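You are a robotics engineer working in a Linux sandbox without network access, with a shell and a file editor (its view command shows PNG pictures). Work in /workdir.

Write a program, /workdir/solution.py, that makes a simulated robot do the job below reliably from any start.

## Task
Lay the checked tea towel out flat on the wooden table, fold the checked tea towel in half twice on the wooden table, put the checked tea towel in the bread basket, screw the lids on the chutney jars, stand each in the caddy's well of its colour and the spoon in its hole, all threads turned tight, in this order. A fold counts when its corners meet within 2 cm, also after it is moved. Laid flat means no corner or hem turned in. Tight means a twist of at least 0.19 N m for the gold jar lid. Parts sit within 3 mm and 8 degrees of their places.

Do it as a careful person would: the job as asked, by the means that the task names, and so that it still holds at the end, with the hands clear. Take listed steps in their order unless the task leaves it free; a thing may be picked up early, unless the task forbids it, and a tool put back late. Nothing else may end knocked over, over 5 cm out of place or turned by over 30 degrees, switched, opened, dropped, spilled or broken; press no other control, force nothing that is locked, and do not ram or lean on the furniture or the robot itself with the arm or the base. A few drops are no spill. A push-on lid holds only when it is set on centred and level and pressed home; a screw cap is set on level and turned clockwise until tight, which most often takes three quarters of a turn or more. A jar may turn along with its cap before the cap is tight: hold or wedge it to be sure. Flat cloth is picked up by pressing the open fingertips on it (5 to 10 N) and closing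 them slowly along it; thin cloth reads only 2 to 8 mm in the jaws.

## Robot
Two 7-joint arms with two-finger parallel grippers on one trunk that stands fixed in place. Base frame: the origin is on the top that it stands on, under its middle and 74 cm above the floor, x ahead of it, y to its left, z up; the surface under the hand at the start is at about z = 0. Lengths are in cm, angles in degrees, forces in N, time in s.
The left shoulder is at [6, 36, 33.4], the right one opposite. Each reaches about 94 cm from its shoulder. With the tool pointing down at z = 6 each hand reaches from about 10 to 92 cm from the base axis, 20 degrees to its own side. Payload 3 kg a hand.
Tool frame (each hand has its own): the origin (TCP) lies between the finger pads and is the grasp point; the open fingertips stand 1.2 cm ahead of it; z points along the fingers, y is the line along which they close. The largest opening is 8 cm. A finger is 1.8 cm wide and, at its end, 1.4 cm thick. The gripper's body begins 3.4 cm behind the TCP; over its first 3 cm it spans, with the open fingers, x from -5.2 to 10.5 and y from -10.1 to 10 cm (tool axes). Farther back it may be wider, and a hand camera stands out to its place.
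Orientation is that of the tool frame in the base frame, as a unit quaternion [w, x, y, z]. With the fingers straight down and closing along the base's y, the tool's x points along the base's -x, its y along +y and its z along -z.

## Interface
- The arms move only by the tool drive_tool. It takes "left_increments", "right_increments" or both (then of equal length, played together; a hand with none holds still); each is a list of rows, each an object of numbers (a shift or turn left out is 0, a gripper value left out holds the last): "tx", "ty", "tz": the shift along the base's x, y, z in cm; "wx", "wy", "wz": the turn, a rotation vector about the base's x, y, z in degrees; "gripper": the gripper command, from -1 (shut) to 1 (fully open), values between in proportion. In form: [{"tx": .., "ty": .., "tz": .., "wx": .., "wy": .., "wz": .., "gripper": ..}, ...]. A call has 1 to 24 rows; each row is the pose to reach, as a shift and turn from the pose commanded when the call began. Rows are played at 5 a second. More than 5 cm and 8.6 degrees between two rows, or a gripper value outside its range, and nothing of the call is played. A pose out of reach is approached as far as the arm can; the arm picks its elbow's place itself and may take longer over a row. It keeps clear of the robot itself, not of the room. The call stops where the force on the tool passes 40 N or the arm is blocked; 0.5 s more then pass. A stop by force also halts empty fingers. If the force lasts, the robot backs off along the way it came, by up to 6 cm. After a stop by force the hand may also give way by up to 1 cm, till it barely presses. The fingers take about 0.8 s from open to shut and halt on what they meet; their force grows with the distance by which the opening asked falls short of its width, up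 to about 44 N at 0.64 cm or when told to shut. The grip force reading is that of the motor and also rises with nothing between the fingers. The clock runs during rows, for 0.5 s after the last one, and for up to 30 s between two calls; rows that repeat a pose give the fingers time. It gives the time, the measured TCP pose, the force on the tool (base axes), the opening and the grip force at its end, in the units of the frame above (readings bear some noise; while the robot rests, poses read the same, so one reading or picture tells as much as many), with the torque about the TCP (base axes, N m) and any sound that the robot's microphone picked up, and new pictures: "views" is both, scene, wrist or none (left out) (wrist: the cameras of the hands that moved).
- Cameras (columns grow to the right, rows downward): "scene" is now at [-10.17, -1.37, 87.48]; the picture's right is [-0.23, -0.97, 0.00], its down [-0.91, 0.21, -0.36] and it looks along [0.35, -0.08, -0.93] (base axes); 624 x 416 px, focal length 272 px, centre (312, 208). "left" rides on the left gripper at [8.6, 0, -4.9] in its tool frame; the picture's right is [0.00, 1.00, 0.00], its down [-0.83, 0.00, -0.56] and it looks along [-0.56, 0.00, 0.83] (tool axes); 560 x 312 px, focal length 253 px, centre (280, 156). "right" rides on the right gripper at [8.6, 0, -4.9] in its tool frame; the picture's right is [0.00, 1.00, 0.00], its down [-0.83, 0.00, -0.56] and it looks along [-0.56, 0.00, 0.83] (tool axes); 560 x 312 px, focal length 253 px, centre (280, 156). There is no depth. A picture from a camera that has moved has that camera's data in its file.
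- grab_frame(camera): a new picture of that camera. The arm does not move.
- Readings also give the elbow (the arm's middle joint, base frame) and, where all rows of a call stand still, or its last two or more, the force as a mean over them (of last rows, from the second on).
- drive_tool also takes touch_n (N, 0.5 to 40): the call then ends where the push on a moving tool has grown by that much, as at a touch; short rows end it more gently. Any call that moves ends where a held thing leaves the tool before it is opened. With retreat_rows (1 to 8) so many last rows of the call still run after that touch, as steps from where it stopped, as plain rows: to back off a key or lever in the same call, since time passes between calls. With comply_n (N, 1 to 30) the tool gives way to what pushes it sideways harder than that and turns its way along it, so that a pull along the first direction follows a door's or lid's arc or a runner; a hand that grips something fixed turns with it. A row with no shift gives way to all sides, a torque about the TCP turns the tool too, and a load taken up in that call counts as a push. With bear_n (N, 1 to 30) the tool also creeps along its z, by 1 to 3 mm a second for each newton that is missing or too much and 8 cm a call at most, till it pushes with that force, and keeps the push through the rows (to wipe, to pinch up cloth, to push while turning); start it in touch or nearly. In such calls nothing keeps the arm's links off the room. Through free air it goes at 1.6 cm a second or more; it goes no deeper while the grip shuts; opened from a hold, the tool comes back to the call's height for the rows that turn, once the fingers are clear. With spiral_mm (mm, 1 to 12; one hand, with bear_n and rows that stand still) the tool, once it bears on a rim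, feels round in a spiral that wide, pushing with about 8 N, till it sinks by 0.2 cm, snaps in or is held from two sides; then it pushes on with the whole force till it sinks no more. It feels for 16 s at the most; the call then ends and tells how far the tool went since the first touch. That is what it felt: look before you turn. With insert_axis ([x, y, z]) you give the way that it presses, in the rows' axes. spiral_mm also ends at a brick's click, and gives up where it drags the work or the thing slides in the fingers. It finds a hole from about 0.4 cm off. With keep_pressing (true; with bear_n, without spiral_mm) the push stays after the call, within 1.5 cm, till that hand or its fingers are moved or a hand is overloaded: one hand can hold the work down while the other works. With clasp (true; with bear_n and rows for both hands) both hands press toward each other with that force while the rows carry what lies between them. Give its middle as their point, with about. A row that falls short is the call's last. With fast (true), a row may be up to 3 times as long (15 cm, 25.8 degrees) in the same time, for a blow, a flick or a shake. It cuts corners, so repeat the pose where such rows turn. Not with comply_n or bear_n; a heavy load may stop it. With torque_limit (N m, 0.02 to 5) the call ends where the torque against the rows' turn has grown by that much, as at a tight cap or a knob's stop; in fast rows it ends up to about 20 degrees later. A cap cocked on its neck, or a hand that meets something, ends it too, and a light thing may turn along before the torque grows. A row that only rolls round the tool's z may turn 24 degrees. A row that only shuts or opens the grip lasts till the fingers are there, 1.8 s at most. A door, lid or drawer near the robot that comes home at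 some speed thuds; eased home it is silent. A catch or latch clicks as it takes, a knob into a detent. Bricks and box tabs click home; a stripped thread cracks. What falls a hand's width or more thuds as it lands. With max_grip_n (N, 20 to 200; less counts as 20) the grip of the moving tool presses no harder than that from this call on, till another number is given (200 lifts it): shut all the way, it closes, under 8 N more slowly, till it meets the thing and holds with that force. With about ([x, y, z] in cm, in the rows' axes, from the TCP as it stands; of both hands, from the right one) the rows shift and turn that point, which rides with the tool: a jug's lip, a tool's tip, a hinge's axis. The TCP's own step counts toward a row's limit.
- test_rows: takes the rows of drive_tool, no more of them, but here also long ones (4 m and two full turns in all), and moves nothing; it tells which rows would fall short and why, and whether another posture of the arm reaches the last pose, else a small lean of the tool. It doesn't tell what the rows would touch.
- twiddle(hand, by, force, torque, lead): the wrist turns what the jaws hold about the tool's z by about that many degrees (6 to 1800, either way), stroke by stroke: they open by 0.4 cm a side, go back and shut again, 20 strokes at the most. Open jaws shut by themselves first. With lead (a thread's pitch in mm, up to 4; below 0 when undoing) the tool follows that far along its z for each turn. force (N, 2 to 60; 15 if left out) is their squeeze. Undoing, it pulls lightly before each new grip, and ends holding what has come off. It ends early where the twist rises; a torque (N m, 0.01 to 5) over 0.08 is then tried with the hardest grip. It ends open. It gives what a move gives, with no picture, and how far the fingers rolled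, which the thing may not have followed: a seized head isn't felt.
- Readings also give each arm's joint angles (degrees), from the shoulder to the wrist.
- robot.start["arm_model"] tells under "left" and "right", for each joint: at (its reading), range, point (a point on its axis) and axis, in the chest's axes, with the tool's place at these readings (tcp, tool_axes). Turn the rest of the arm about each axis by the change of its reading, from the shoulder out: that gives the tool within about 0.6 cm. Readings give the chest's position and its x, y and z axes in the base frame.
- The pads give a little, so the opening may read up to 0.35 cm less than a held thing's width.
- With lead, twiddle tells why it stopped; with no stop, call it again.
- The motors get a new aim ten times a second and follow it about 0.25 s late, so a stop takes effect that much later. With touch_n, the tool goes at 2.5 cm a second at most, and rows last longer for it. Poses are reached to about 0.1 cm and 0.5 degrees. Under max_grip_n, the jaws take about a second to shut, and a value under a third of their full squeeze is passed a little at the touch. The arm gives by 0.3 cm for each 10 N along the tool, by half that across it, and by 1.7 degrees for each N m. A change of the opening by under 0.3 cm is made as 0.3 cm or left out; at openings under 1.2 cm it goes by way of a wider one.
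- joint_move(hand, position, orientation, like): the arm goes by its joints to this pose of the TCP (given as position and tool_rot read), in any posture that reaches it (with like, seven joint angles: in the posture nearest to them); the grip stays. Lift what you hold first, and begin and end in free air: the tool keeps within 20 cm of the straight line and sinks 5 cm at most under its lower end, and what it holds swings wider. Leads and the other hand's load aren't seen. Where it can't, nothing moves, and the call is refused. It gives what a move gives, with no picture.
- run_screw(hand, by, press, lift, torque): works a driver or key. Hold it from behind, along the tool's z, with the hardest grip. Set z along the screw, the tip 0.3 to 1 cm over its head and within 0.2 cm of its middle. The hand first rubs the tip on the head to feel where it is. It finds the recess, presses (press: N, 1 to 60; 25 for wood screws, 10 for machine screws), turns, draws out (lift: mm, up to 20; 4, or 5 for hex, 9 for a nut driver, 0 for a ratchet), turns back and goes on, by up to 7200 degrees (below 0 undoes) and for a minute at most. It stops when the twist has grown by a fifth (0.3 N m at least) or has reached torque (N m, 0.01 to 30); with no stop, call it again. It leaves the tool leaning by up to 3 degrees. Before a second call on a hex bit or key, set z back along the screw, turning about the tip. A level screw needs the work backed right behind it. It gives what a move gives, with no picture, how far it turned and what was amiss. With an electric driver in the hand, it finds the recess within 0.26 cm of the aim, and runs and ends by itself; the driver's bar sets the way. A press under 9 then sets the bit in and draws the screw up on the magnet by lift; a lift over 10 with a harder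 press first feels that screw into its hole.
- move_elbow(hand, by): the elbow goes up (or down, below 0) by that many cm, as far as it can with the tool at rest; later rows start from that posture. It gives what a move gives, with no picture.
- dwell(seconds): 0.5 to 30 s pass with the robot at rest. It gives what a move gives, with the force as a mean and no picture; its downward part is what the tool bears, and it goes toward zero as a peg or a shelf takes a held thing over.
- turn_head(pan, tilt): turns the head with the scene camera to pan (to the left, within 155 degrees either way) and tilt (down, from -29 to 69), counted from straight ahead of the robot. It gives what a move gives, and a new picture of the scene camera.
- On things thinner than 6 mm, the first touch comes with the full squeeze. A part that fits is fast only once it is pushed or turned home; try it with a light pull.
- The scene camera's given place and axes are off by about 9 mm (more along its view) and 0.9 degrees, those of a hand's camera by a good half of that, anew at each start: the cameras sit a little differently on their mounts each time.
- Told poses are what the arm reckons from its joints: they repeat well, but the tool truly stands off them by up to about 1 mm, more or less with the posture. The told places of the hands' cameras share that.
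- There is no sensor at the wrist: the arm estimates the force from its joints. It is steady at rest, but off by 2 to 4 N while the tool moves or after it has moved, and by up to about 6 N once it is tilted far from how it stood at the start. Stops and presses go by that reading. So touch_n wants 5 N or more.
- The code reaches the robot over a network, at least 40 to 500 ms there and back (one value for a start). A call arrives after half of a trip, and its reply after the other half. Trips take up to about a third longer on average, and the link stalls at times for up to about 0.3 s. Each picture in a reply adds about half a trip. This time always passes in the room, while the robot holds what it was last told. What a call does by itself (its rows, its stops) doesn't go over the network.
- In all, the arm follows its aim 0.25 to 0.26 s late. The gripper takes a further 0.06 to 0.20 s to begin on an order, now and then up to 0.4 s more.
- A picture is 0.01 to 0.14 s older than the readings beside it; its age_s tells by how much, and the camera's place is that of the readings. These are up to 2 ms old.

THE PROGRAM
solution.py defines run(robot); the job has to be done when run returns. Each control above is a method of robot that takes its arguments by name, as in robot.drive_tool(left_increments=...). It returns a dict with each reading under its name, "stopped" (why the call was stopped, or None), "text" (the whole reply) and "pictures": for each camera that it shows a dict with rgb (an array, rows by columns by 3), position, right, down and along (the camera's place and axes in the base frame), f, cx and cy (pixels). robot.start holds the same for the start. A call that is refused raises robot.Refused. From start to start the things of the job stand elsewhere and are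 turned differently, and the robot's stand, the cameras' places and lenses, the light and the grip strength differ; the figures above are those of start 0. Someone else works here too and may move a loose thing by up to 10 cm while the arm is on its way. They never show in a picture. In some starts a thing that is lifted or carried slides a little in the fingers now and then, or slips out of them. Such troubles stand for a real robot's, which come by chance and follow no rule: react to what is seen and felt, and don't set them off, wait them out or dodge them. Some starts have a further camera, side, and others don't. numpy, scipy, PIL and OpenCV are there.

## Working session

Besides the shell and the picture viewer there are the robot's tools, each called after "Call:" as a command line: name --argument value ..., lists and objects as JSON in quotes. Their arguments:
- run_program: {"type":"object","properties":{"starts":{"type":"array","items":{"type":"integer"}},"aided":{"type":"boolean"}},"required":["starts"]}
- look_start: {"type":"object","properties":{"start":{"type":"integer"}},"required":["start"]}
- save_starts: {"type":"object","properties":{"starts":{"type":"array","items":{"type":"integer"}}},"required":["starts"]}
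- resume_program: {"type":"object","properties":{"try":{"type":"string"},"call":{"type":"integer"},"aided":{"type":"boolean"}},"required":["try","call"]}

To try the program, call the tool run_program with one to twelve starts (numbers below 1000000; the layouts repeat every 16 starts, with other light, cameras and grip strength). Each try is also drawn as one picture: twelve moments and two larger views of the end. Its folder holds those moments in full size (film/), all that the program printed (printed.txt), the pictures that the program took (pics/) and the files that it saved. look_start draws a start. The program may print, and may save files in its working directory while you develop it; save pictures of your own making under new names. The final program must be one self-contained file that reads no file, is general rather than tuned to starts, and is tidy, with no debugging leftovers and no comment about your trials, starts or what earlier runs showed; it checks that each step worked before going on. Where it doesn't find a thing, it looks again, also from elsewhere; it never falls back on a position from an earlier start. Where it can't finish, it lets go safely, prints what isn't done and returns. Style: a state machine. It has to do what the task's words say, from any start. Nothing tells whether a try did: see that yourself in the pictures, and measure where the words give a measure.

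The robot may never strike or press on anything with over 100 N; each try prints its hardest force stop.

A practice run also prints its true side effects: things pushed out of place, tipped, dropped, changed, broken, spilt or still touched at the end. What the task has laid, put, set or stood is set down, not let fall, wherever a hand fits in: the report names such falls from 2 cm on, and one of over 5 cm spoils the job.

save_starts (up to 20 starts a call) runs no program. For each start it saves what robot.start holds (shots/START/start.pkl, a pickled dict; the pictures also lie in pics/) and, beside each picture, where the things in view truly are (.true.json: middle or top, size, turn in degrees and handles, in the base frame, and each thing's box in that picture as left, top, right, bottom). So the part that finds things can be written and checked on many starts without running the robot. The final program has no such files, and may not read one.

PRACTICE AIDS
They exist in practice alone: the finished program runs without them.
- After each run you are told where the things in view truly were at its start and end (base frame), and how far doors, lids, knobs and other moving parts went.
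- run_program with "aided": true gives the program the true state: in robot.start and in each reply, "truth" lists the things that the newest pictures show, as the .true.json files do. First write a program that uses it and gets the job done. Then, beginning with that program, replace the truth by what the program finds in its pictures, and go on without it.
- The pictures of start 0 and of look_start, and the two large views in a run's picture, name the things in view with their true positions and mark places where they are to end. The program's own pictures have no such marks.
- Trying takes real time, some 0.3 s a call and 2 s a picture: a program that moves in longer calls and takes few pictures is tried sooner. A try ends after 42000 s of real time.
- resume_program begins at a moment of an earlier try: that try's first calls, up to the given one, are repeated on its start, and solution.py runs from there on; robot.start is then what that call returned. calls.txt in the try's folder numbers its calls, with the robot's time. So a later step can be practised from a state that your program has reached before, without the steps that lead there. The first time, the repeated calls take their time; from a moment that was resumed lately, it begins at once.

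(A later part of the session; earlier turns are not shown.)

```bash
cd /workdir && cat src/g_towel.py
```

```text
# ---------------------------------------------------------------- the towel

CLEAR_AREA = vec(57.0, 29.2)  # the middle of the free part of the table that both hands reach
HANG_HEIGHT = 53.0
EDGE_INSET, EDGE_OPENING = 3.9, 4.5  # how far inside an edge the inner finger is set, and the jaws' opening
CRUMPLED, FLAT, HALVED, QUARTERED, IN_BASKET = range(5)
SIZE = {FLAT: (WIDTH, LENGTH), HALVED: (WIDTH / 2 + 0.5, LENGTH + 0.3), QUARTERED: (WIDTH / 2 + 0.6, LENGTH / 2 + 0.6)}
LAYERS = {FLAT: 1, HALVED: 2, QUARTERED: 4}
PLACE = {FLAT: vec(43.7, 10.0), HALVED: vec(61.9, 12.9)}  # where the corner with the least room round it should lie
LEEWAY = {FLAT: vec(0.7, 0.9), HALVED: vec(0.7, 0.5)}
FLAP = 4.3  # how much cloth a fold takes into the jaws


def abreast(span, stations):
    """Paths for both hands side by side along y, from stations (x, y of the middle, z, tilt toward +x, lean).

    The lean tips the right hand, and with it its camera, over the towel and away from what stands beside it.
    """
    return {"left": [pose((x, y + span / 2), z, -90, 0, tilt) for x, y, z, tilt, _ in stations],
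            "right": [pose((x, y - span / 2), z, 90, -lean, -tilt) for x, y, z, tilt, lean in stations]}


def hanging_from(xy, z=HANG_HEIGHT):
    """The left hand's pose for holding the towel up over a place, leaning outward to keep the wrist low."""
    return pose(xy, z, heading(np.asarray(xy) - SHOULDER["left"]), 50 * z / HANG_HEIGHT)


def across_corner(corner, opening):
    """The grasp that closes across a corner's axis, with both fingers on the cloth."""
    return pose(corner.xy + (opening - 1.2) * toward(corner.inward), 0, corner.inward)


def along_edge(corner, side, offset=2.0):
    """The grasp that gathers an edge next to its corner; `side` is 1 for the corner's left edge, -1 for its right."""
    along, inward = corner.inward + 45 * side, corner.inward - 45 * side
    return pose(corner.xy + offset * toward(along) + (EDGE_INSET - EDGE_OPENING / 2) * toward(inward), 0, along)


def near_grasp(hand, corner):
    """The grasp at this hand's end of an edge that faces the robot."""
    return along_edge(corner, 1 if hand == "right" else -1)


class Fold:
    """Places the hands for a fold. Distances count from `origin` along `way`, toward the edge that stays.

    `holds` gives for each hand how far left of the middle it holds, its lean at the start and
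    once the cloth is up, and a factor on its heights that evens out how the two sides bend.
    """

    def __init__(self, origin, way, holds):
        self.origin, self.way, self.holds = origin, way, holds

    def point(self, along, left=0.0):
        return self.origin + np.multiply.outer(along, self.way) + np.multiply.outer(left, left_of(self.way))

    def pose(self, hand, along, z, raised=1.0):
        side, *leans, factor = self.holds[hand]
        xy = self.point(along, side)
        yaw = nearest_turn(heading(-side * left_of(self.way)), mid_yaw(hand, xy))
        return pose(xy, factor * z, yaw, np.interp(raised, (0, 1), leans))

    def paths(self, stations):
        return {hand: [self.pose(hand, *station) for station in stations] for hand in HANDS}


class TowelWork:
    """States for the towel. Each one returns the state that follows.

    The towel is hung from one corner to find the opposite one, stretched between these two to bring
    out a third, and spread from a long edge. Both hands fold it, and the right one trails it into the basket.
    """

    def __init__(self, worker):
        self.worker = worker
        self.stage = CRUMPLED
        self.towel = None
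        self.box = None
        self.basket = None
        self.laid = False  # whether the towel lies as `lay_flat` left it
        self.crease = -90.0  # the heading from the folded towel's middle to its last crease
        self.insets = itertools.cycle((2.7, 3.2, 2.3))  # how far inside that crease the inner finger is set
        overview = Towel(View(worker.reading["pictures"]["scene"], Lens()), vec(37, -20), 55, last_row=np.inf)
        self.place = overview.centre if overview.found else CLEAR_AREA  # where the towel was last seen

    def undone(self):
        return ["laying the towel flat", "folding the towel once", "folding the towel again",
                "putting the towel in the basket"][self.stage:]

    # ---- looking

    def look(self, hand, xy, height, reach=32.0):
        """The towel as seen from above a place."""
        yaws = [0.0] if norm(xy - CLEAR_AREA) < 1 else heading(xy - SHOULDER[hand]) + vec(0, -40, 40)
        self.worker.travel(hand, [view_pose(xy - height * math.tan(math.radians(27.5 + lean)) * toward(yaw), height, yaw, lean)
                                  for lean in (-18.5, -5, 10) for yaw in yaws], over=14.0)
        return Towel(self.worker.view(hand), xy, reach)

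    def look_over(self, xy):
        """The towel as seen over a place by the hand on that side, with the other one out of the way."""
        if xy[1] < -34:
            self.worker.park("left")
            return Towel(self.worker.look_down("right", xy, 42, -26.0, over=22.0), xy)
        self.worker.park("right")
        return self.look("left", CLEAR_AREA if norm(xy - CLEAR_AREA) < 12 else xy, 47 if xy[1] > 0 else 38)

    def find_towel(self):
        """Looks from one place after another till a picture shows all of the towel."""
        places = [self.place, CLEAR_AREA, vec(35, 0), vec(28, -22), vec(35, -55), vec(30, 30)]
        for _ in range(9):
            xy = places.pop(0)
            with contextlib.suppress(OutOfReach):
                towel = self.look_over(xy)
                if towel.found and towel.area > 60:
                    self.towel, self.place = towel, towel.centre
                    if towel.whole or norm(towel.centre - xy) < 3:
                        return towel
                    places.insert(0, towel.centre)
            places.append(xy)
        raise Setback("the towel is not to be seen")

    def look_at_basket(self):
        """Looks down from one place after another till the basket is seen from above; returns that view."""
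        places = [vec(25, -55), vec(30, -75), vec(30, -30), vec(50, -70)]
        places = places if self.basket is None else [self.basket.centre] + places
        while places:
            xy = places.pop(0)
            with contextlib.suppress(OutOfReach):
                view = self.worker.look_down("right", xy, 42, -26.0, over=22.0)
                self.basket = find_basket(view, xy, 22)
                if self.basket is not None:
                    return view
        raise Setback("the basket is not to be seen")

    def look_close(self, hand):
        """The towel as the hand sees it from over its grasp; it has to lie where it was seen before."""
        here = self.worker.pose(hand)[:2]
        towel = Towel(self.worker.view(hand), here, 16.0)
        if towel.found:
            gaps = np.linalg.norm(towel.rim[::3, None] - self.towel.outline[::3], axis=2).min(axis=1)
            if len(gaps) and np.percentile(gaps, 60) < 1.2:
                return towel
        raise Setback("the towel is no longer where it was")

    def confirm(self, hand, corner):
        """The same corner as the hand's camera sees it from close by."""
        return next((seen for seen in self.look_close(hand).corners() if norm(seen.xy - corner.xy) < 2.0), corner)

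    def misfit(self, stage):
        """How far the towel's outline is from the rectangle that it makes at this stage."""
        self.box, stray = self.towel.rectangle()
        size = vec(self.box.depth, self.box.breadth)
        return max(stray, *np.abs((np.sort(size) if stage == QUARTERED else size) - SIZE[stage]))

    def way_back(self):
        """The shift that brings the flat or halved towel to its place."""
        return PLACE[self.stage] - self.box.corners()[0 if self.stage == FLAT else 3]

    def near_edge(self):
        """The true corners of a long edge that faces the robot, one for each hand, or None."""
        for right, left in itertools.permutations(self.towel.corners(), 2):
            along = heading(left.xy - right.xy)
            turns = (nearest_turn(right.inward - along + 45, 0), nearest_turn(left.inward - along + 135, 0))
            if LENGTH - 3.5 < norm(left.xy - right.xy) < LENGTH + 1 and abs(along - 90) < 30 and max(map(abs, turns)) < 33:
                return {"left": left, "right": right}
        return None

    def free_corner(self, hand):
        """A corner of the towel, or else one of its tips, that this hand can pinch; or None."""
        towel = self.towel
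        tips = [towel.tip(toward(heading(vec(55, 10) - towel.centre) + turn)) for turn in (0, 60, -60, 120, -120, 180)]
        return next((corner for corner in towel.uppermost(towel.corners(0.6)) + tips if norm(corner.xy - SHOULDER[hand]) > 42
                     and self.placed(hand, across_corner(corner, 5.0)) is not None), None)

    # ---- handling

    def placed(self, hand, grasp):
        """The grasp within the wrist's range, leant and turned as little as keeps the hand clear; or None."""
        middle = mid_yaw(hand, grasp)
        yaws = np.clip(nearest_turn(grasp[3], middle) + vec(0, 15, -15, 30, -30), middle - YAW_RANGE + 8, middle + YAW_RANGE - 8)
        options = [pose(grasp, 1.3, yaw, lean) for yaw in yaws for lean in (0, -8, -15, -25)]
        return next((p for p in options if self.worker.is_free(p) and 33 < norm(p[:2] - SHOULDER[hand]) < 78), None)

    def hover(self, grasps, opening):
        """Brings the hands over their grasps; returns these as the hands can take them."""
        grasps = {hand: self.placed(hand, p) for hand, p in grasps.items()}
        if any(p is None for p in grasps.values()):
            raise Setback("there is no room for the hand at the towel")
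        for hand in sorted(grasps):
            self.worker.travel(hand, at_height(grasps[hand], 13), over=13, opening=opening)
        return grasps

    def pinch_corner(self, hand, corner):
        """Pinches a corner across its axis, a little wider and farther in after each miss."""
        for opening in (5.0, 5.5, 6.0):
            grasp = self.hover({hand: across_corner(corner, opening)}, opening)[hand]
            corner = self.confirm(hand, corner)
            if self.worker.pinch({hand: pose(across_corner(corner, opening), *grasp[2:])}, opening):
                return
        raise Setback("the towel's corner could not be pinched")

    def pinch_edges(self, corners, grasp_at):
        """Pinches next to these corners, given for each hand. A hand that misses tries again, wider."""
        grasps = self.hover({hand: grasp_at(hand, corner) for hand, corner in corners.items()}, EDGE_OPENING)
        grasps = {hand: pose(grasp_at(hand, self.confirm(hand, corners[hand])), *p[2:]) for hand, p in grasps.items()}
        for extra in (0.0, 0.5, 1.0):
            if self.worker.pinch(grasps, EDGE_OPENING + extra):
                return
            grasps = {hand: p for hand, p in grasps.items() if not self.worker.has_cloth(hand)}
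        raise Setback("the towel could not be pinched")

    def span(self):
        return norm(self.worker.pose("left")[:2] - self.worker.pose("right")[:2])

    def tauten(self, longest):
        """Draws the left hand away from the right till the cloth pulls; returns how far apart they end."""
        worker = self.worker
        left, right = worker.pose("left"), worker.pose("right")
        if not worker.move(left=pose((left[0], right[1] + longest), *left[2:]), step=0.4, opening=0, touch_n=6):
            worker.move(left=shifted(worker.pose("left"), (0, -1.0)), opening=0)
        worker.check_cloth(*HANDS)
        return self.span()

    def slide(self, xy, shift, layers):
        """Presses the left hand's open fingertips on the towel here and draws it along."""
        worker = self.worker
        yaws = nearest_turn(heading(shift), mid_yaw("left", xy), 180) + vec(0, 30, -30, 60, -60, 90, -90)
        presses = [pose(xy, 0, yaw, 15 * math.cos(math.radians(yaw))) for yaw in yaws]
        presses = [at_height(p, contact_height(p, layers) - 0.3) for p in presses]
        press = next((p for p in presses if worker.is_free(p, 8.0) and worker.is_free(shifted(p, shift), 8.0)), None)
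        if press is None:
            raise Setback("there is no room for the hand at the towel")
        worker.travel("left", at_height(press, 3), over=12, opening=8.0)
        worker.move(left=press, step=0.3)
        count = min(MAX_ROWS, math.ceil(norm(shift) / 0.7))
        worker.play({"left": [dict(zip(ROW_KEYS, shift * i / count)) for i in range(1, count + 1)]})
        worker.move(left=shifted(worker.pose("left"), -unit(shift), 10))
        self.place = self.place + shift

    def fold_over(self, way, length, breadth, holds, top):
        """Takes the edge from which `way` points into the towel, and lays it on the opposite one.

        The lift to the height `top` draws that one within reach. Returns the fold, counted from where the edges meet.
        """
        worker, stage = self.worker, self.stage
        fold, radius = Fold(self.box.centre - length / 2 * way, way, holds), length / 2 - FLAP
        self.take_edge(fold)
        self.stage, far = CRUMPLED, length - top + 7.1
        worker.carry(**fold.paths([(FLAP, 8, 0), (2.5, 0.6 * top, 0.5), (2.0, top)]), step=2.5)
        worker.carry(**fold.paths([(far - length / 2 + 0.6, FINGERTIP + 1.17 * radius)]), step=2.0)
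        fold = Fold(*self.far_edge(fold.point(far), way, breadth), holds)
        arc = [(along * radius - length / 2, FINGERTIP + up * radius) for along, up in ((0.15, 1.12), (0.43, 0.94), (0.78, 0.48))]
        worker.carry(**fold.paths(arc + [(-FLAP - 0.9, 4.4), (-FLAP - 0.2, 3.1)]), step=2.0)
        self.wipe_open(fold, 2 * LAYERS[stage])
        self.stage, self.place = stage + 1, fold.point(-length / 4)
        return fold

    def take_edge(self, fold):
        """Scoops up all layers next to both ends of the edge that is to be folded over."""
        worker, missing = self.worker, HANDS
        if not all(worker.is_free(fold.pose(hand, FLAP - 2.75, FINGERTIP, 0)) for hand in HANDS):
            raise Setback("there is no room for the hands at the towel")
        for hand, z in zip(HANDS, (13, 8)):
            worker.travel(hand, fold.pose(hand, FLAP - 2.75, z, 0), over=z + 2, opening=5.5)
        self.look_close("left")
        for _ in range(3):
            worker.scoop({hand: fold.pose(hand, FLAP, 0, 0) for hand in missing}, -fold.way, 5.5, LAYERS[self.stage])
            missing = [hand for hand in missing if not worker.has_cloth(hand) or self.left_lying(hand, fold)]
            if not missing:
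                return
        raise Setback("the pinch did not take all layers")

    def left_lying(self, hand, fold):
        """Tells whether cloth still lies on the table where this hand has scooped it up."""
        spots = fold.point(*np.meshgrid(np.linspace(0.9, 2.3, 6), fold.holds[hand][0] + np.linspace(-0.8, 0.8, 6)))
        towel = Towel(self.worker.view(hand), fold.point(FLAP, fold.holds[hand][0]), 14.0)
        return towel.found and towel.grid.at(towel.mask, spots).mean() > 0.5

    def far_edge(self, guess, way, breadth):
        """The middle of the edge that trails on the table, and the way toward it; each camera gives its own half."""
        points = [np.empty((0, 2))]
        for hand in HANDS:
            view = self.worker.view(hand)
            towel = Towel(view, guess, breadth / 2 + 12, z=0.25, last_row=np.inf)
            if towel.found:
                points.append(towel.rim[(towel.rim - guess) @ left_of(way) * ((view.position[:2] - guess) @ left_of(way)) > 0])
        return fit_end(np.concatenate(points), guess, way, breadth)

    def wipe_open(self, fold, layers):
        """Lets go of a folded-over edge. The trailing finger catches its turned-back hem, lifts it over and presses it."""
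        steps = [(-0.9, 1.3), (-1.5, 1.3), (-2.0, 1.2), (-2.2, 1.0), (-2.2, 0.5), (-2.2, 0.25), (-1.4, 0.2), (-0.6, 0.2),
                 (0.2, 0.2), (0.9, 0.25), (1.6, 0.45), (2.3, 0.85), (3.0, 1.15), (3.7, 1.1), (4.2, 0.7)]
        steps += [(FLAP, up) for up in (0.25, 0.0, -0.2, -0.28, 1.0, 3.0)]
        widths = [float(np.clip(6.3 - along, 2.7, min(8.0, 2.0 * i))) for i, (along, _) in enumerate(steps, 1)]

        def at(hand, along, up, width, roll):
            p, slope = fold.pose(hand, along - FLAP + width / 2, 0), math.sin(math.radians(roll))
            z = contact_height(p, layers) + up + (width / 2 + 1.4) * slope
            return tipped(shifted(p, -FINGERTIP * slope * fold.way, z), fold.way, roll)

        self.worker.play_grips({hand: [self.worker.pose(hand)] + [at(hand, *step, width, min(i, 4.0)) for i, (step, width)
                                                                  in enumerate(zip(steps, widths), 1)] for hand in HANDS}, widths)
        self.worker.move(**{hand: shifted(self.worker.pose(hand), -3 * fold.way, 8) for hand in HANDS})

    def press_corner(self, fold, side):
        """Strokes down the corner that lies so far left of the middle of the edge just laid, with shut fingers."""
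        worker, way = self.worker, fold.way
        press = pose(fold.point(-1.0, side - math.copysign(1.0, side)), 0, heading(way) - 90)
        press[2] = contact_height(press, LAYERS[self.stage])
        worker.park("right")
        worker.travel("left", shifted(press, -2.6 * way, 3), over=10, opening=0)
        worker.move(left=[shifted(press, -2.4 * way, 0.7), shifted(press, z=0.25)], step=1.0)
        worker.move(left=[shifted(press, z=-0.2), shifted(press, z=0.4)], step=0.3)
        worker.lift("left", 8)

    # ---- states

    def survey(self):
        """Looks at the towel and picks the step that brings it on from how it lies."""
        towel = self.find_towel()
        if self.stage < HALVED or self.misfit(self.stage) > 2.2:
            self.stage = FLAT if self.misfit(FLAT) < 1.0 and towel.evenness(self.box) > 0.78 else CRUMPLED
        if self.stage == QUARTERED:
            return self.put_in_basket
        if self.stage != CRUMPLED:
            if (np.abs(self.way_back()) > LEEWAY[self.stage]).any():
                return self.bring_back
            return self.fold_once if self.stage == FLAT else self.fold_again
        if self.laid and self.misfit(FLAT) < 3.5 and self.box.point(self.box.depth / 2, 0)[0] < 72:
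            return self.smooth
        edge = self.near_edge()
        if edge and not self.laid and all(self.placed(hand, near_grasp(hand, edge[hand])) is not None for hand in HANDS):
            return self.lay_flat
        return self.hang_from_corner

    def fetch(self):
        """Draws a towel that the left hand cannot reach toward the middle of the table."""
        worker = self.worker
        corner = self.free_corner("right")
        if corner is None:
            raise Setback("the towel lies out of reach")
        worker.park("left")
        self.pinch_corner("right", corner)
        held = worker.pose("right")
        worker.carry(right=[at_height(held, 14), pose((39, max(held[1], -30)), 16, 0), pose((41, 2), 4, 45)])
        worker.release(["right"])
        self.place = vec(38, -12)
        return self.survey

    def hang_from_corner(self):
        """Lifts the towel by one corner and trails it down, so that the opposite corner comes to lie at its end."""
        worker, towel = self.worker, self.towel
        corner = self.free_corner("left")
        if corner is None:
            return self.fetch
        worker.park("right")
        self.pinch_corner("left", corner)
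        start, held = vec(42, -14), worker.pose("left")
        over = np.clip(towel.centre, (34, -24), (49, 36))
        worker.carry(left=[at_height(held, 8), hanging_from((held[:2] + over) / 2, 26), hanging_from(over),
                           hanging_from((41, (over[1] + start[1]) / 2)), hanging_from(start)], step=4.0)
        self.place, self.laid = CLEAR_AREA, False
        worker.carry(left=[hanging_from((43, -8), 41), pose((47, 16), 27, -70, 20), pose((54, 51), 14, -90)], step=3.0)
        return self.stretch_diagonal

    def stretch_diagonal(self):
        """Takes the towel's end with the right hand and lays it down from its diagonal, the side corners trailing."""
        worker = self.worker
        self.towel = self.look("right", vec(49, 18), 32)
        if not self.towel.found:
            raise Setback("the towel's end is not to be seen")
        self.pinch_corner("right", self.towel.tip(vec(0, -1)))
        worker.carry(**abreast(32, [(48, 29, 18, 0, 0), (47, 24, 31, 0, 0)]))
        span = self.tauten(45)
        y = 8.0 + span / 2
        worker.carry(**abreast(span, [(56, y, 31, 25, 15), (71, y, 31, 55, 15)]), step=4.0)
        paths = abreast(span, [(71, y, 25, 55, 20), (65, y, 21, 40, 20), (55, y, 12, 15, 15), (45, y, 4.5, 0, 5)])
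        paths["left"].append(pose((41, 47), 3, -90))
        paths["right"].append(pose((40, 7), 3, 90))
        worker.carry(**paths, step=2.5)
        worker.release(["left"])
        return self.spread_from_edge

    def spread_from_edge(self):
        """Takes the other end of the long edge that the right hand holds, and spreads the towel from that edge.

        That edge has to lie uppermost, or the other half of the towel would hang over it.
        """
        worker = self.worker
        self.towel = towel = self.look("left", CLEAR_AREA, 47)
        held = worker.pose("right")[:2]
        corners = [corner for corner in towel.uppermost(towel.corners()) if corner.xy[0] > held[0] + 8] if towel.found else []
        if not corners or not 31.5 < norm(corners[0].xy - held) < 40 or towel.skew(corners[0]) > 8:
            worker.release(["right"])
            return self.survey
        short_side = -math.copysign(1, nearest_turn(heading(held - corners[0].xy) - corners[0].inward, 0))
        self.pinch_edges({"left": corners[0]}, lambda _, corner: shifted(along_edge(corner, short_side, 1.3), yaw=180))

        def crosswise(span, stations):
            paths = abreast(span, stations)
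            return dict(paths, left=[pose(p, p[2], 0, p[5], -25) for p in paths["left"]])

        worker.carry(left=[at_height(worker.pose("left"), 8)], right=[pose((44, 10), 10, 90)])
        worker.carry(**crosswise(29, [(48, 25, 22, 0, 0), (44, 25, 35, 0, 0)]))
        paths = crosswise(self.tauten(32), [(40, 27.5, 35, 0, 0), (40, 27.5, 29, 0, 0), (57, 27.5, 22, 30, 15)])
        paths["left"] += [pose((60, 44), 19, 0, 25, -25), pose((65, 44), 12, 10, 15, -15), pose((66, 44), 3.5, 10, 15)]
        paths["right"] += [pose((59, 15), 19, 80, -5, -25), pose((63, 19), 12, 50, 15), pose((64, 20), 3.5, 50, 15)]
        worker.carry(**paths)
        worker.release(HANDS)
        return self.survey

    def lay_flat(self):
        """Takes the clean near edge by both ends and lays the towel down toward the robot."""
        worker = self.worker
        self.pinch_edges(self.near_edge(), near_grasp)
        span, y = LENGTH - 4.2, CLEAR_AREA[1]
        worker.carry(**abreast(min(span, self.span()), [(47, y, 18, 0, 0), (52, y, 33, 15, 15)]), step=4.0)
        worker.carry(**abreast(span, [(73, y, 33, 55, 15)]), step=3.0)
        worker.call("dwell", seconds=2.0)  # a hem that swings forward as it lands is turned under
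        worker.carry(**abreast(span, [(73, y, 30.5, 55, 15), (69, y, 28, 50, 15), (65, y, 24.7, 40, 15)]), step=1.2)
        worker.carry(**abreast(span, [(57, y, 17, 20, 10), (46, y, 5, 0, 0), (42, y, 1.75, 0, 0)]), step=2.5)
        worker.play({hand: [{"tx": -w / 2, "gripper": gripper_value(w)} for w in (0, 1.25, 2.5, 2.5)] for hand in HANDS})
        worker.release(HANDS, 2.5)
        self.laid = True
        return self.survey

    def smooth(self):
        """Slides the towel by its far edge, which draws out what is tucked under at the near one."""
        self.slide(self.box.point(self.box.depth / 2 - 2.2, 0), 4.3 * self.box.ahead, 1)
        return self.survey

    def bring_back(self):
        """Slides the towel by its leading side to where the hands can work on it."""
        box, shift = self.box, self.way_back()
        shares = np.abs([unit(shift) @ box.ahead, unit(shift) @ box.left])
        room = (vec(box.depth, box.breadth) / 2 - np.maximum(3.5, 1.5 + 5.4 * shares[::-1])) / (shares + 1e-6)
        self.slide(box.centre + room.min() * unit(shift), shift, LAYERS[self.stage])
        return self.survey

    def fold_once(self):
        """Lays the near edge on the far one."""
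        holds = {"left": (LENGTH / 2 - 1.3, 0, 0, 0.975), "right": (2.3 - LENGTH / 2, -15, -15, 1.0)}
        self.press_corner(self.fold_over(self.box.ahead, WIDTH, LENGTH, holds, 18.5), -LENGTH / 2)
        return self.survey

    def fold_again(self):
        """Lays the strip's right end on its left one. The hands lean apart to keep the wrists clear of each other."""
        self.worker.move(left=[pose((58, 36), 30, -90), pose((58, 34), 20, self.box.yaw - 180, 22)])
        holds = {"left": (-6.4, 22, 18, 1.0), "right": (6.2, 14, 18, 1.035)}
        self.crease = heading(-self.fold_over(self.box.left, LENGTH, WIDTH / 2 - 0.3, holds, 26.5).way)
        return self.survey

    def put_in_basket(self):
        """Takes the towel by its last crease and trails it along the table and over the rim, so that it stays flat."""
        worker, box, opening = self.worker, self.box, 4.4
        worker.park("left")
        self.look_at_basket()
        self.crease = nearest_turn(box.yaw + 90 * (box.breadth > box.depth), self.crease, 180)
        forward = toward(self.crease)
        pin = pose(box.centre + (max(box.depth, box.breadth) / 2 - next(self.insets)) * forward, 0, self.crease + 90)
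        pin = self.placed("right", pin)
        if pin is None:
            raise Setback("there is no room for the hand at the towel")
        worker.travel("right", at_height(shifted(pin, opening / 2 * forward), 13), over=14, opening=opening)
        self.look_close("right")
        worker.scoop({"right": pin}, forward, opening, 4)
        worker.check_cloth("right")
        lane = [pose((44, 11), 5.5, -35, 0, 15), pose((40.5, 4), 6.5, -15, 0, 15), pose((39.5, -8), 6, 0, 0, 15),
                pose((40, -34), 6, 0, 0, 15), pose((40.3, -40), 9, 0, 0, 15), pose((41, -54), 9.5, 5, 0, 15)]
        for p in lane:
            if p[1] < pin[1] - 3:
                worker.carry(right=p, step=2.5)
                self.place, self.crease = p[:2] - 8 * toward(p[3] - 90), p[3] - 90
        path = self.way_into_basket()
        worker.carry(right=path[:-1], step=2.0)
        self.place, self.crease = self.basket.centre, self.basket.yaw - 180
        worker.move(right=path[-1], step=1.0, opening=0, touch_n=10)
        worker.release(["right"], 4.0, 20.0)
        return self.check_basket

    def way_into_basket(self):
        """A path that swings wide, so that the towel comes in line with the basket before it is drawn in."""
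        basket = self.basket
        turn = pose((max(44, basket.point(21, 0)[0]), basket.point(23, -7)[1]), 9.5, -15, 0, 15)
        stations = [(17, -6, 9, -70, 0), (8, -2.5, 8, -90, 0.5), (0, -1.3, 6.5, -90, 1), (-5.5, -0.8, 5.5, -90, 1),
                    (-8, -0.5, 3.5, -90, 1)]
        for lean in (15, 22, 30):
            path = [turn] + [pose(basket.point(ahead, left), z, basket.yaw + yaw, -share * lean, 15 * (1 - share))
                             for ahead, left, z, yaw, share in stations]
            if self.worker.reaches("right", path):
                return path
        raise OutOfReach("the basket is out of reach")

    def check_basket(self):
        towel = Towel(self.look_at_basket(), self.basket.centre, z=BASKET_FLOOR + 1.0)
        if towel.found:
            self.place = towel.centre
            local = (towel.outline - self.basket.centre) @ np.array([self.basket.ahead, self.basket.left]).T
            if (np.abs(local) < (BASKET_LENGTH / 2, BASKET_WIDTH / 2)).all():
                self.stage = IN_BASKET
                return None
        raise Setback("the towel does not lie inside the basket")

    def recover(self):
        """Lays down what the hands still hold, and gets them clear."""
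        worker = self.worker
        holding = [hand for hand in HANDS if worker.has_cloth(hand) and worker.pose(hand)[2] > 10]
        for hand in HANDS:
            if hand not in holding:
                worker.release([hand])
                worker.park(hand)
        if holding:
            high = float(np.clip(max(worker.pose(hand)[2] for hand in holding), 12, 35))
            paths = abreast(float(np.clip(self.span(), 20, 28)), [(46, 27, high, 0, 0), (53, 27, 3.5, 0, 0)])
            worker.move(**{hand: paths[hand] for hand in holding}, step=3.0)
            self.place = CLEAR_AREA
            worker.release(holding)
```

```bash
cd /workdir && cat src/a_base.py src/b_view.py src/d_towel.py src/e_basket.py
```

```text
"""Folds the tea towel into the bread basket, closes the chutney jars and fills the caddy.

Lengths are in cm, angles in degrees and forces in N, all in the base frame. A pose is
[x, y, z, yaw, lean, roll]: with the last three at zero the fingers point down and close along y;
lean tips them toward the heading `yaw` (away from the hand camera), roll toward `yaw` + 90.
"""
import contextlib
import itertools
import math

import cv2
import numpy as np
from scipy import ndimage
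from scipy.optimize import least_squares
from scipy.spatial.transform import Rotation

HANDS = ("left", "right")
SHOULDER = {"left": np.array([6.0, 36.0]), "right": np.array([6.0, -36.0])}
MID_YAW = {"left": -45.0, "right": 45.0}  # middle of the wrist's range, counted from the arm's heading
YAW_RANGE = 158.0
MAX_ROWS = 24
ROW_KEYS = ("tx", "ty", "tz", "wx", "wy", "wz")


class Setback(Exception):
    """A step did not work as planned; the state machine looks again and repeats it."""


class OutOfReach(Setback):
    """A hand did not get to a pose."""


# ---------------------------------------------------------------- geometry

def vec(*values):
    return np.array(values, float)


def norm(v):
    return float(np.linalg.norm(v))


def unit(v):
    return np.asarray(v, float) / max(norm(v), 1e-9)


def heading(v):
    return math.degrees(math.atan2(v[1], v[0]))


def toward(angle):
    return vec(math.cos(math.radians(angle)), math.sin(math.radians(angle)))


def left_of(v):
    return vec(-v[1], v[0])


def nearest_turn(angle, wanted, period=360.0):
    """The angle, changed by whole periods, that lies nearest to `wanted`."""
    return (angle - wanted + period / 2) % period - period / 2 + wanted


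def pose(xy, z, yaw=0.0, lean=0.0, roll=0.0):
    return vec(xy[0], xy[1], z, yaw, lean, roll)


def shifted(p, xy=(0.0, 0.0), z=0.0, yaw=0.0):
    return p + pose(xy, z, yaw)


def at_height(p, z):
    return pose(p, z, *p[3:])


def rotation(p):
    return Rotation.from_euler("ZXY", [p[3], p[5], 180.0 - p[4]], degrees=True)


def mid_yaw(hand, xy):
    """The yaw at which the wrist stands in the middle of its range over this place."""
    return heading(np.asarray(xy[:2]) - SHOULDER[hand]) + MID_YAW[hand]


def gripper_value(opening):
    return float(np.clip(opening / 4.0 - 1.0, -1.0, 1.0))


def rows_along(poses, opening=None):
    """The rows that lead from the first of these poses through the others."""
    rows, turn = [], np.zeros(3)
    for p in poses[1:]:
        short = (rotation(p) * rotation(poses[0]).inv()).as_rotvec(degrees=True)
        turn = min((short + 360 * k * unit(short) for k in (-1, 0, 1)), key=lambda t, last=turn: norm(t - last))
        rows.append(dict(zip(ROW_KEYS, map(float, np.r_[p[:3] - poses[0][:3], turn]))))
        if opening is not None:
            rows[-1]["gripper"] = gripper_value(opening)
    return rows


# ---------------------------------------------------------------- motion

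class Arms:
    """Moves the hands through poses and keeps the newest readings."""

    def __init__(self, robot):
        self.robot = robot
        self.reading = robot.start

    def call(self, name, **arguments):
        try:
            reply = getattr(self.robot, name)(**arguments)
        except self.robot.Refused as refusal:
            raise Setback(f"{name} was refused: {refusal}") from refusal
        if "left_position" in reply:
            self.reading = reply
        return reply

    def rotation(self, hand):
        w, x, y, z = self.reading[hand + "_tool_rot"]
        return Rotation.from_quat([x, y, z, w])

    def pose(self, hand):
        position = self.reading[hand + "_position"]
        yaw, roll, pitch = self.rotation(hand).as_euler("ZXY", degrees=True)
        return vec(*position, nearest_turn(yaw, mid_yaw(hand, position)), nearest_turn(180.0 - pitch, 0.0), roll)

    def width(self, hand):
        return self.reading[hand + "_width"]

    def force(self, hand):
        return np.array(self.reading[hand + "_ft_force"], float)

    def stopped_by(self, words):
        return words in (self.reading["stopped"] or "")

    def play(self, rows, **options):
        """Plays raw rows, given for each hand; tells whether all of them were played."""
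        increments = {hand + "_increments": list(hand_rows) for hand, hand_rows in rows.items()}
        return not self.call("drive_tool", **increments, **options)["stopped"]

    def _steps(self, paths, step):
        """Cuts the hands' paths into equally many poses that are short enough for a row each."""
        steps = {hand: [self.pose(hand)] for hand in paths}
        for index in range(max(len(path) for path in paths.values())):
            goals = [path[min(index, len(path) - 1)] for path in paths.values()]
            changes = [goal - steps[hand][-1] for hand, goal in zip(paths, goals)]
            count = math.ceil(max(max(norm(c[:3]) / step, np.abs(c[3:]).sum() / 8.3, 1e-3) for c in changes))
            for hand, change in zip(paths, changes):
                start = steps[hand][-1]
                steps[hand] += [start + change * i / count for i in range(1, count + 1)]
        return steps

    def move(self, step=4.5, opening=None, touch_n=None, max_grip_n=None, **paths):
        """Moves each named hand to a pose or through a list of poses.

        Returns True on arrival and False where `touch_n` ended the move; any other stop is a setback.
        """
        paths = {hand: np.atleast_2d(np.array(path, float)) for hand, path in paths.items()}
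        options = {key: value for key, value in (("touch_n", touch_n), ("max_grip_n", max_grip_n)) if value}
        steps = self._steps(paths, step)
        for first in range(0, len(next(iter(steps.values()))) - 1, MAX_ROWS):
            chunk = {hand: poses[first:first + MAX_ROWS + 1] for hand, poses in steps.items()}
            if not self.play({hand: rows_along(poses, opening) for hand, poses in chunk.items()}, **options):
                if touch_n and self.stopped_by("as was asked"):
                    return False
                raise Setback(self.reading["stopped"].split(";")[0])
            for hand, poses in chunk.items():
                now = self.pose(hand)
                if norm(now[:3] - poses[-1][:3]) > 1.5 or (rotation(now) * rotation(poses[-1]).inv()).magnitude() > 0.15:
                    raise OutOfReach(f"the {hand} hand fell short of {np.round(poses[-1], 1).tolist()}")
        return True

    def lift(self, hand, z, **options):
        """Raises the hand straight up to this height, if it is lower."""
        if self.pose(hand)[2] < z - 0.2:
            self.move(**{hand: at_height(self.pose(hand), z)}, **options)

    def grip(self, hands, opening, **options):
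        hands = [hands] if isinstance(hands, str) else hands
        self.play({hand: [{"gripper": gripper_value(opening)}] * 2 for hand in hands}, **options)

    def reaches(self, hand, path):
        """Tells whether the hand can follow this path from where it is."""
        corners = [self.pose(hand)] + list(np.atleast_2d(np.array(path, float)))
        poses = corners[:1]
        for a, b in zip(corners, corners[1:]):
            count = math.ceil(max(np.abs(b - a)[3:].sum() / 60.0, 1e-3))
            poses += [a + (b - a) * i / count for i in range(1, count + 1)]
        reply = self.robot.test_rows(**{hand + "_increments": rows_along(poses)})
        return hand + " hand would fall short" not in reply


# ---------------------------------------------------------------- pictures

CAMERA_MOUNT = vec(8.6, 0.0, -4.9)


def view_pose(xy, height, yaw, lean=-30.0):
    """The hand's pose that puts its camera at this height straight over xy."""
    p = pose(xy, height, yaw, lean)
    p[:3] -= rotation(p).apply(CAMERA_MOUNT)
    return p


class Lens:
    """What has been learnt about one camera: how it sits on its mount, and how it sees the table's colour."""

    def __init__(self):
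        self.mount = np.zeros(6)
        self.wood = None


class View:
    """One picture with the place and axes of its camera."""

    def __init__(self, picture, lens):
        self.lens = lens
        self.rgb = np.asarray(picture["rgb"], np.float32)
        self.f, self.centre = picture["f"], vec(picture["cx"], picture["cy"]) - 0.5
        self.told_position = np.array(picture["position"], float)
        self.told_axes = Rotation.from_matrix(np.array([picture["right"], picture["down"], picture["along"]]).T)
        if lens.wood is None:
            lens.wood = np.median(log_chroma(self.rgb).reshape(-1, 2), axis=0)

    @property
    def position(self):
        return self.told_position + self.told_axes.apply(self.lens.mount[:3])

    @property
    def axes(self):
        return (self.told_axes * Rotation.from_rotvec(self.lens.mount[3:], degrees=True)).as_matrix()

    def project(self, points):
        local = (points - self.position) @ self.axes
        return self.centre + self.f * local[..., :2] / np.maximum(local[..., 2:], 1e-3)

    def ground(self, pixels, z):
        """Where the rays of these pixels meet the level z."""
        slopes = (np.asarray(pixels, float) - self.centre) / self.f
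        rays = np.concatenate([slopes, np.ones_like(slopes[..., :1])], axis=-1) @ self.axes.T
        return self.position[:2] + rays[..., :2] * (z - self.position[2]) / rays[..., 2:]

    def sample(self, xy, z):
        """The colours at a grid of places; NaN outside the picture."""
        pixels = self.project(with_height(xy, z)).astype(np.float32)
        return cv2.remap(self.rgb, np.clip(pixels, -9, 9999), None, cv2.INTER_LINEAR, borderValue=(np.nan,) * 3)

    def tint(self, rgb):
        """Redness and yellowness of colours, counted from the table's."""
        chroma = log_chroma(rgb) - self.lens.wood
        return chroma[..., 0], chroma[..., 1]


def with_height(xy, z):
    xy = np.asarray(xy, float)
    return np.concatenate([xy, np.broadcast_to(np.asarray(z, float), xy.shape[:-1])[..., None]], axis=-1)


def log_chroma(rgb):
    logs = np.log(rgb + 6.0)
    return logs[..., :2] - logs[..., 1:]


class Grid:
    """A map of part of the table; rows run along y and columns along x."""

    def __init__(self, low, high, cell):
        self.low, self.cell = np.array(low, float), cell
        self.xy = np.stack(np.meshgrid(*(np.arange(a, b, cell) for a, b in zip(low, high))), axis=-1)

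    def disc(self, radius):
        n = round(radius / self.cell)
        return (np.hypot(*np.mgrid[-n:n + 1, -n:n + 1]) <= radius / self.cell).astype(np.uint8)

    def mean_over(self, image, radius):
        disc = self.disc(radius).astype(np.float32)
        return cv2.filter2D(image.astype(np.float32), -1, disc / disc.sum(), borderType=cv2.BORDER_CONSTANT)

    def mean_where(self, image, valid, spread):
        """The mean of the valid cells round each cell; far from them, the mean of them all."""
        total, weight = (cv2.GaussianBlur(np.float32(part), (0, 0), spread / self.cell) for part in (image * valid, valid))
        return (total + 1e-3 * total.sum() / max(weight.sum(), 1e-6)) / (weight + 1e-3)

    def at(self, image, xy):
        """The image's values at these places; zero off the map."""
        cells = (np.asarray(xy, float) - self.low) / self.cell
        return ndimage.map_coordinates(image.astype(np.float32), [cells[..., 1], cells[..., 0]], order=1)


# ---------------------------------------------------------------- finding the towel

LENGTH, WIDTH, CHECK = 39.6, 31.5, 1.98
FINGER_ROW = 228  # a hand camera sees its own fingers below this row


class Corner:
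    """A point of the towel's outline, the heading from it into the cloth, and how like a true corner it looks."""

    def __init__(self, xy, inward, likeness):
        self.xy, self.inward, self.likeness = xy, inward, likeness


class Rectangle:
    """A rectangle on the table; `ahead` is the direction of its sides that lies nearest to x."""

    def __init__(self, centre, yaw, depth, breadth):
        self.centre, self.yaw, self.depth, self.breadth = centre, yaw, depth, breadth
        self.ahead, self.left = toward(yaw), toward(yaw + 90)

    def point(self, ahead, left):
        return self.centre + np.multiply.outer(ahead, self.ahead) + np.multiply.outer(left, self.left)

    def corners(self):
        return self.point(self.depth / 2 * vec(-1, -1, 1, 1), self.breadth / 2 * vec(-1, 1, 1, -1))


def checks(along, across):
    """The redness of the weave at these distances from the outer edges of a red check."""
    first, second = (np.clip(0.5 + 1.5 * np.sin(np.pi * d / CHECK), 0, 1) for d in (along, across))
    return 0.25 * (first + second) + 0.5 * first * second


def correlation(a, b):
    a, b = (x - x.mean(axis=-1, keepdims=True) for x in (a, b))
    return (a * b).sum(axis=-1) / np.sqrt((a * a).sum(axis=-1) * (b * b).sum(axis=-1) + 1e-9)


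class Towel:
    """The towel as one picture shows it, mapped onto the level z. Its red checks tell it from other things."""

    def __init__(self, view, near, reach=32.0, z=0.15, last_row=FINGER_ROW):
        grid = self.grid = Grid(near - reach, near + reach, 0.14)
        colours = view.sample(grid.xy, z)
        seen = np.isfinite(colours[..., 0]) & (view.project(with_height(grid.xy, z))[..., 1] < last_row)
        red, yellow = (np.where(seen, tint, 0).astype(np.float32)
                       for tint in view.tint(cv2.GaussianBlur(np.nan_to_num(colours), (0, 0), 1.0)))
        self.redness = red
        spots = cv2.morphologyEx(((red > 0.12) & (red - yellow > 0.3)).astype(np.uint8), cv2.MORPH_OPEN, grid.disc(0.3))
        labels, count = ndimage.label(cv2.dilate(spots, grid.disc(2.2)))
        numbers = [ndimage.label(spots * (labels == label))[1] for label in range(1, count + 1)]
        self.found = max(numbers, default=0) >= 3
        if not self.found:
            return
        mask = self.cloth_around(spots * (labels == 1 + np.argmax(numbers)), red, yellow, seen)
        contour = max(cv2.findContours(mask, cv2.RETR_EXTERNAL, cv2.CHAIN_APPROX_NONE)[0], key=cv2.contourArea)
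        self.mask = cv2.drawContours(np.zeros_like(mask), [contour], 0, 1, cv2.FILLED)
        self.soft_mask = cv2.GaussianBlur(self.mask.astype(np.float32), (0, 0), 1.0)
        self.outline = grid.low + grid.cell * contour[:, 0]
        self.centre = grid.xy[self.mask > 0].mean(axis=0)
        self.area = self.mask.sum() * grid.cell ** 2
        self.in_sight = cv2.erode(seen.astype(np.uint8), grid.disc(0.7), borderValue=0)
        self.rim = self.outline[self.in_sight[contour[:, 0, 1], contour[:, 0, 0]] > 0]
        self.whole = len(self.rim) == len(self.outline)

    def cloth_around(self, spots, red, yellow, seen):
        """Cloth is less yellow than the wood next to it, even where that shines."""
        grid = self.grid
        distance = ndimage.distance_transform_edt(spots == 0) * grid.cell
        core = cv2.morphologyEx(spots, cv2.MORPH_CLOSE, grid.disc(2.4)) > 0
        shade = yellow - 0.6 * np.maximum(red - yellow - 0.15, 0)
        cloth = grid.mean_where(shade, core & (cv2.dilate(spots, grid.disc(0.3)) == 0), 2.0)
        shade = np.minimum(shade - cloth, 0.3)
        wood = grid.mean_over(cv2.dilate(grid.mean_over(shade * seen, 0.4), grid.disc(1.5)), 0.8)
        for _ in range(3):
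            mask = seen & (((shade < wood / 2) & (distance < 3.4)) | (core & (shade < 0.09)))
            mask = cv2.morphologyEx(mask.astype(np.uint8), cv2.MORPH_OPEN, grid.disc(0.15))
            bare = seen & (ndimage.binary_fill_holes(cv2.dilate(mask, grid.disc(0.3))) == 0) & (shade > 0.02)
            wood = grid.mean_where(shade, bare, 0.6)
        return mask

    def corners(self, least=0.72):
        """The true corners that lie flat and free, the clearest first."""
        cover = self.grid.at(self.grid.mean_over(self.mask, 2.0), self.outline)
        peaks = (cover == ndimage.minimum_filter1d(cover, 31, mode="wrap")) & (cover > 0.15) & (cover < 0.4)
        peaks &= self.grid.at(self.in_sight, self.outline) > 0.9
        fitted = sorted((self.fit_corner(xy) for xy in self.outline[peaks]), key=lambda corner: -corner.likeness)
        return [corner for i, corner in enumerate(fitted)
                if corner.likeness > least and all(norm(corner.xy - other.xy) > 2 for other in fitted[:i])]

    def inward_at(self, xy, radius):
        close = (self.mask > 0) & (np.linalg.norm(self.grid.xy - xy, axis=2) < radius)
        return heading(self.grid.xy[close].mean(axis=0) - xy)

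    def fit_corner(self, guess):
        """Fits two square edges to the outline here and compares the cloth between them with the weave."""
        steps = np.arange(0.3, 4.6, 0.3)
        rim = np.concatenate([np.c_[steps, 0 * steps + gap] for gap in (0.2, 0.45, -0.2, -0.45)])
        rim, side = np.r_[rim, rim[:, ::-1]], np.tile(np.sign(rim[:, 1]), 2)
        shifts, inward = np.arange(-0.75, 0.76, 0.15), self.inward_at(guess, 3.5)
        places = guess + np.array(list(itertools.product(shifts, shifts)))
        best = (-1.0,)
        for angle in inward + np.arange(-12, 12.1, 2):
            edges = np.array([toward(angle - 45), toward(angle + 45)])
            fits = (2 * self.grid.at(self.soft_mask, places[:, None] + rim @ edges) - 1) @ side / len(side)
            best = max(best, (fits.max(), angle, places[fits.argmax()], edges), key=lambda trial: trial[0])
        fit, angle, xy, edges = best
        patch = np.array(list(itertools.product(steps, steps)))
        weaves = np.array([checks(*(patch + CHECK * vec(*phase)).T) for phase in itertools.product((0, 1), (0, 1))])
        return Corner(xy, angle, min(fit, correlation(weaves, self.grid.at(self.redness, xy + patch @ edges)).max()))

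    def tip(self, direction):
        """The end of the towel in this direction: a true corner if one lies there, else its farthest point."""
        reach = self.outline @ direction
        corners = [corner for corner in self.corners(0.6) if corner.xy @ direction > reach.max() - 2.5]
        xy = self.outline[reach.argmax()]
        return corners[0] if corners else Corner(xy, self.inward_at(xy, 7.0), 0.0)

    def skew(self, corner):
        """By how much a corner's edges are turned from the weave that shows in the towel's middle."""
        close = np.linalg.norm(self.grid.xy - self.centre, axis=2) < 6.0
        waves = np.exp(1j * np.pi / CHECK * self.grid.xy[close] @ np.array([toward(angle) for angle in range(180)]).T)
        strength = np.abs((self.redness[close] - self.redness[close].mean()) @ waves)
        return abs(nearest_turn(corner.inward - 45 - np.argmax(strength[:90] + strength[90:]), 0, 90))

    def uppermost(self, corners):
        """These corners, with those of the topmost layer first."""
        return sorted(corners, key=self.skew)

    def rectangle(self):
        """The rectangle along the outline's four sides, and how far the outline strays from it."""
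        centre, _, angle = cv2.minAreaRect(self.outline.astype(np.float32))
        centre, yaw = np.array(centre), nearest_turn(angle, 0.0, 90.0)
        for _ in range(3):
            local = (self.outline - centre) @ np.array([toward(yaw), toward(yaw + 90)]).T
            sides = np.c_[local, -local]
            nearest = (sides - sides.max(axis=0)).argmax(axis=1)
            offsets = np.array([np.median(sides[nearest == i, i]) for i in range(4)])
            across, gaps = (sides[np.arange(len(sides)), (nearest + k) % 4] for k in (1, 0))
            gaps = gaps - offsets[nearest]
            centre = centre + (offsets[:2] - offsets[2:]) / 2 @ np.array([toward(yaw), toward(yaw + 90)])
            yaw -= math.degrees(np.clip(gaps, -0.5, 0.5) @ across / (across @ across))
        box = Rectangle(centre, yaw, *(offsets[:2] + offsets[2:] + self.grid.cell))
        missing = max(np.linalg.norm(self.outline - corner, axis=1).min() for corner in box.corners())
        return box, max(np.abs(gaps).max(), missing - 0.3)

    def evenness(self, box):
        """How well the worst patch of the rectangle shows one regular weave that runs along its sides."""
        steps = np.arange(-2.8, 2.9, 0.4)
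        patch = np.array(list(itertools.product(steps, steps)))
        phases = np.arange(0, 2 * CHECK, CHECK / 6)
        weaves = np.array([checks(*(patch + phase).T) for phase in itertools.product(phases, phases)])
        spans = [np.linspace(3.4 - size / 2, size / 2 - 3.4, round(size / 3.5)) for size in (box.depth, box.breadth)]
        return min(correlation(weaves, self.grid.at(self.redness, box.point(*(patch + middle).T))).max()
                   for middle in itertools.product(*spans))


def fit_end(outline, end, way, breadth):
    """Fits the end of a strip about this broad to points of its outline; returns its middle and the way toward it."""
    expected = breadth
    for _ in range(12):
        along, across = ((outline - end) @ np.array([way, left_of(way)]).T).T
        beside, side = np.abs(across) - breadth / 2, np.sign(across)
        front = along > beside
        gaps = np.where(front, along, beside)
        used = (along > -9) & (np.abs(gaps) < 4) & (np.hypot(along, beside) > 2)
        if min((used & front).sum(), (used & ~front).sum()) < 15:
            raise Setback("the edge to fold onto is not to be seen")
        slopes = np.c_[front, ~front * side, ~front / 2, np.where(front, -across, side * along)]
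        weights = used / np.sqrt(np.maximum(np.abs(gaps), 0.15))
        ahead, left, wider, turn = np.linalg.lstsq(np.r_[slopes * weights[:, None], [(0, 0, 2, 0)]],
                                                   np.r_[gaps * weights, 2 * (expected - breadth)], rcond=None)[0]
        end, way, breadth = end + ahead * way + left * left_of(way), toward(heading(way) + math.degrees(turn)), breadth + wider
    return end, way


# ---------------------------------------------------------------- finding the basket

BASKET_LENGTH, BASKET_WIDTH, BASKET_RIM, BASKET_FLOOR = 28.0, 23.0, 3.8, 0.5


def find_basket(view, near, reach):
    """The basket's rim as a rectangle, or None. Wicker is more golden than the table and all else on it."""
    grid = Grid(near - reach - 19, near + reach + 19, 0.25)
    red, yellow = view.tint(view.sample(grid.xy, BASKET_RIM))
    known = np.nan_to_num(yellow, nan=-1.0) > -0.2
    gold = np.where(known, np.clip((yellow - red) / 0.12, 0, 1) - 0.5, 0).astype(np.float32)

    def band(yaw, offset):
        """Points along the rim's straight parts, so far outside its edge."""
        along, across = (np.linspace(2.5 - size / 2, size / 2 - 2.5, 24) for size in (BASKET_LENGTH, BASKET_WIDTH))
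        box = Rectangle(np.zeros(2), yaw, BASKET_LENGTH, BASKET_WIDTH)
        return np.array([box.point(along, side * (BASKET_WIDTH / 2 + offset)) for side in (-1, 1)]
                        + [box.point(side * (BASKET_LENGTH / 2 + offset), across) for side in (-1, 1)])

    def best_place(yaw):
        kernel = np.zeros((161, 161), np.float32)
        for offset in (-0.7, -0.3, 0.3, 0.7):
            columns, rows = np.rint(band(yaw, offset) / grid.cell).astype(int).reshape(-1, 2).T + 80
            np.add.at(kernel, (rows, columns), -np.sign(offset))
        score = cv2.filter2D(gold, -1, kernel, borderType=cv2.BORDER_CONSTANT)
        best = np.unravel_index(score.argmax(), score.shape)
        return score[best], yaw, tuple(grid.xy[best])

    rough = max(map(best_place, range(-90, 90, 4)))[1]
    _, yaw, centre = max(map(best_place, range(rough - 3, rough + 4)))
    sides = (grid.at(gold, centre + band(yaw, -0.5)) - grid.at(gold, centre + band(yaw, 0.7))).mean(axis=1)
    if min(sides[:2].max(), sides[2:].max()) < 0.45 or norm(centre - near) > reach:
        return None
    return Rectangle(vec(*centre), yaw, BASKET_LENGTH, BASKET_WIDTH)
```

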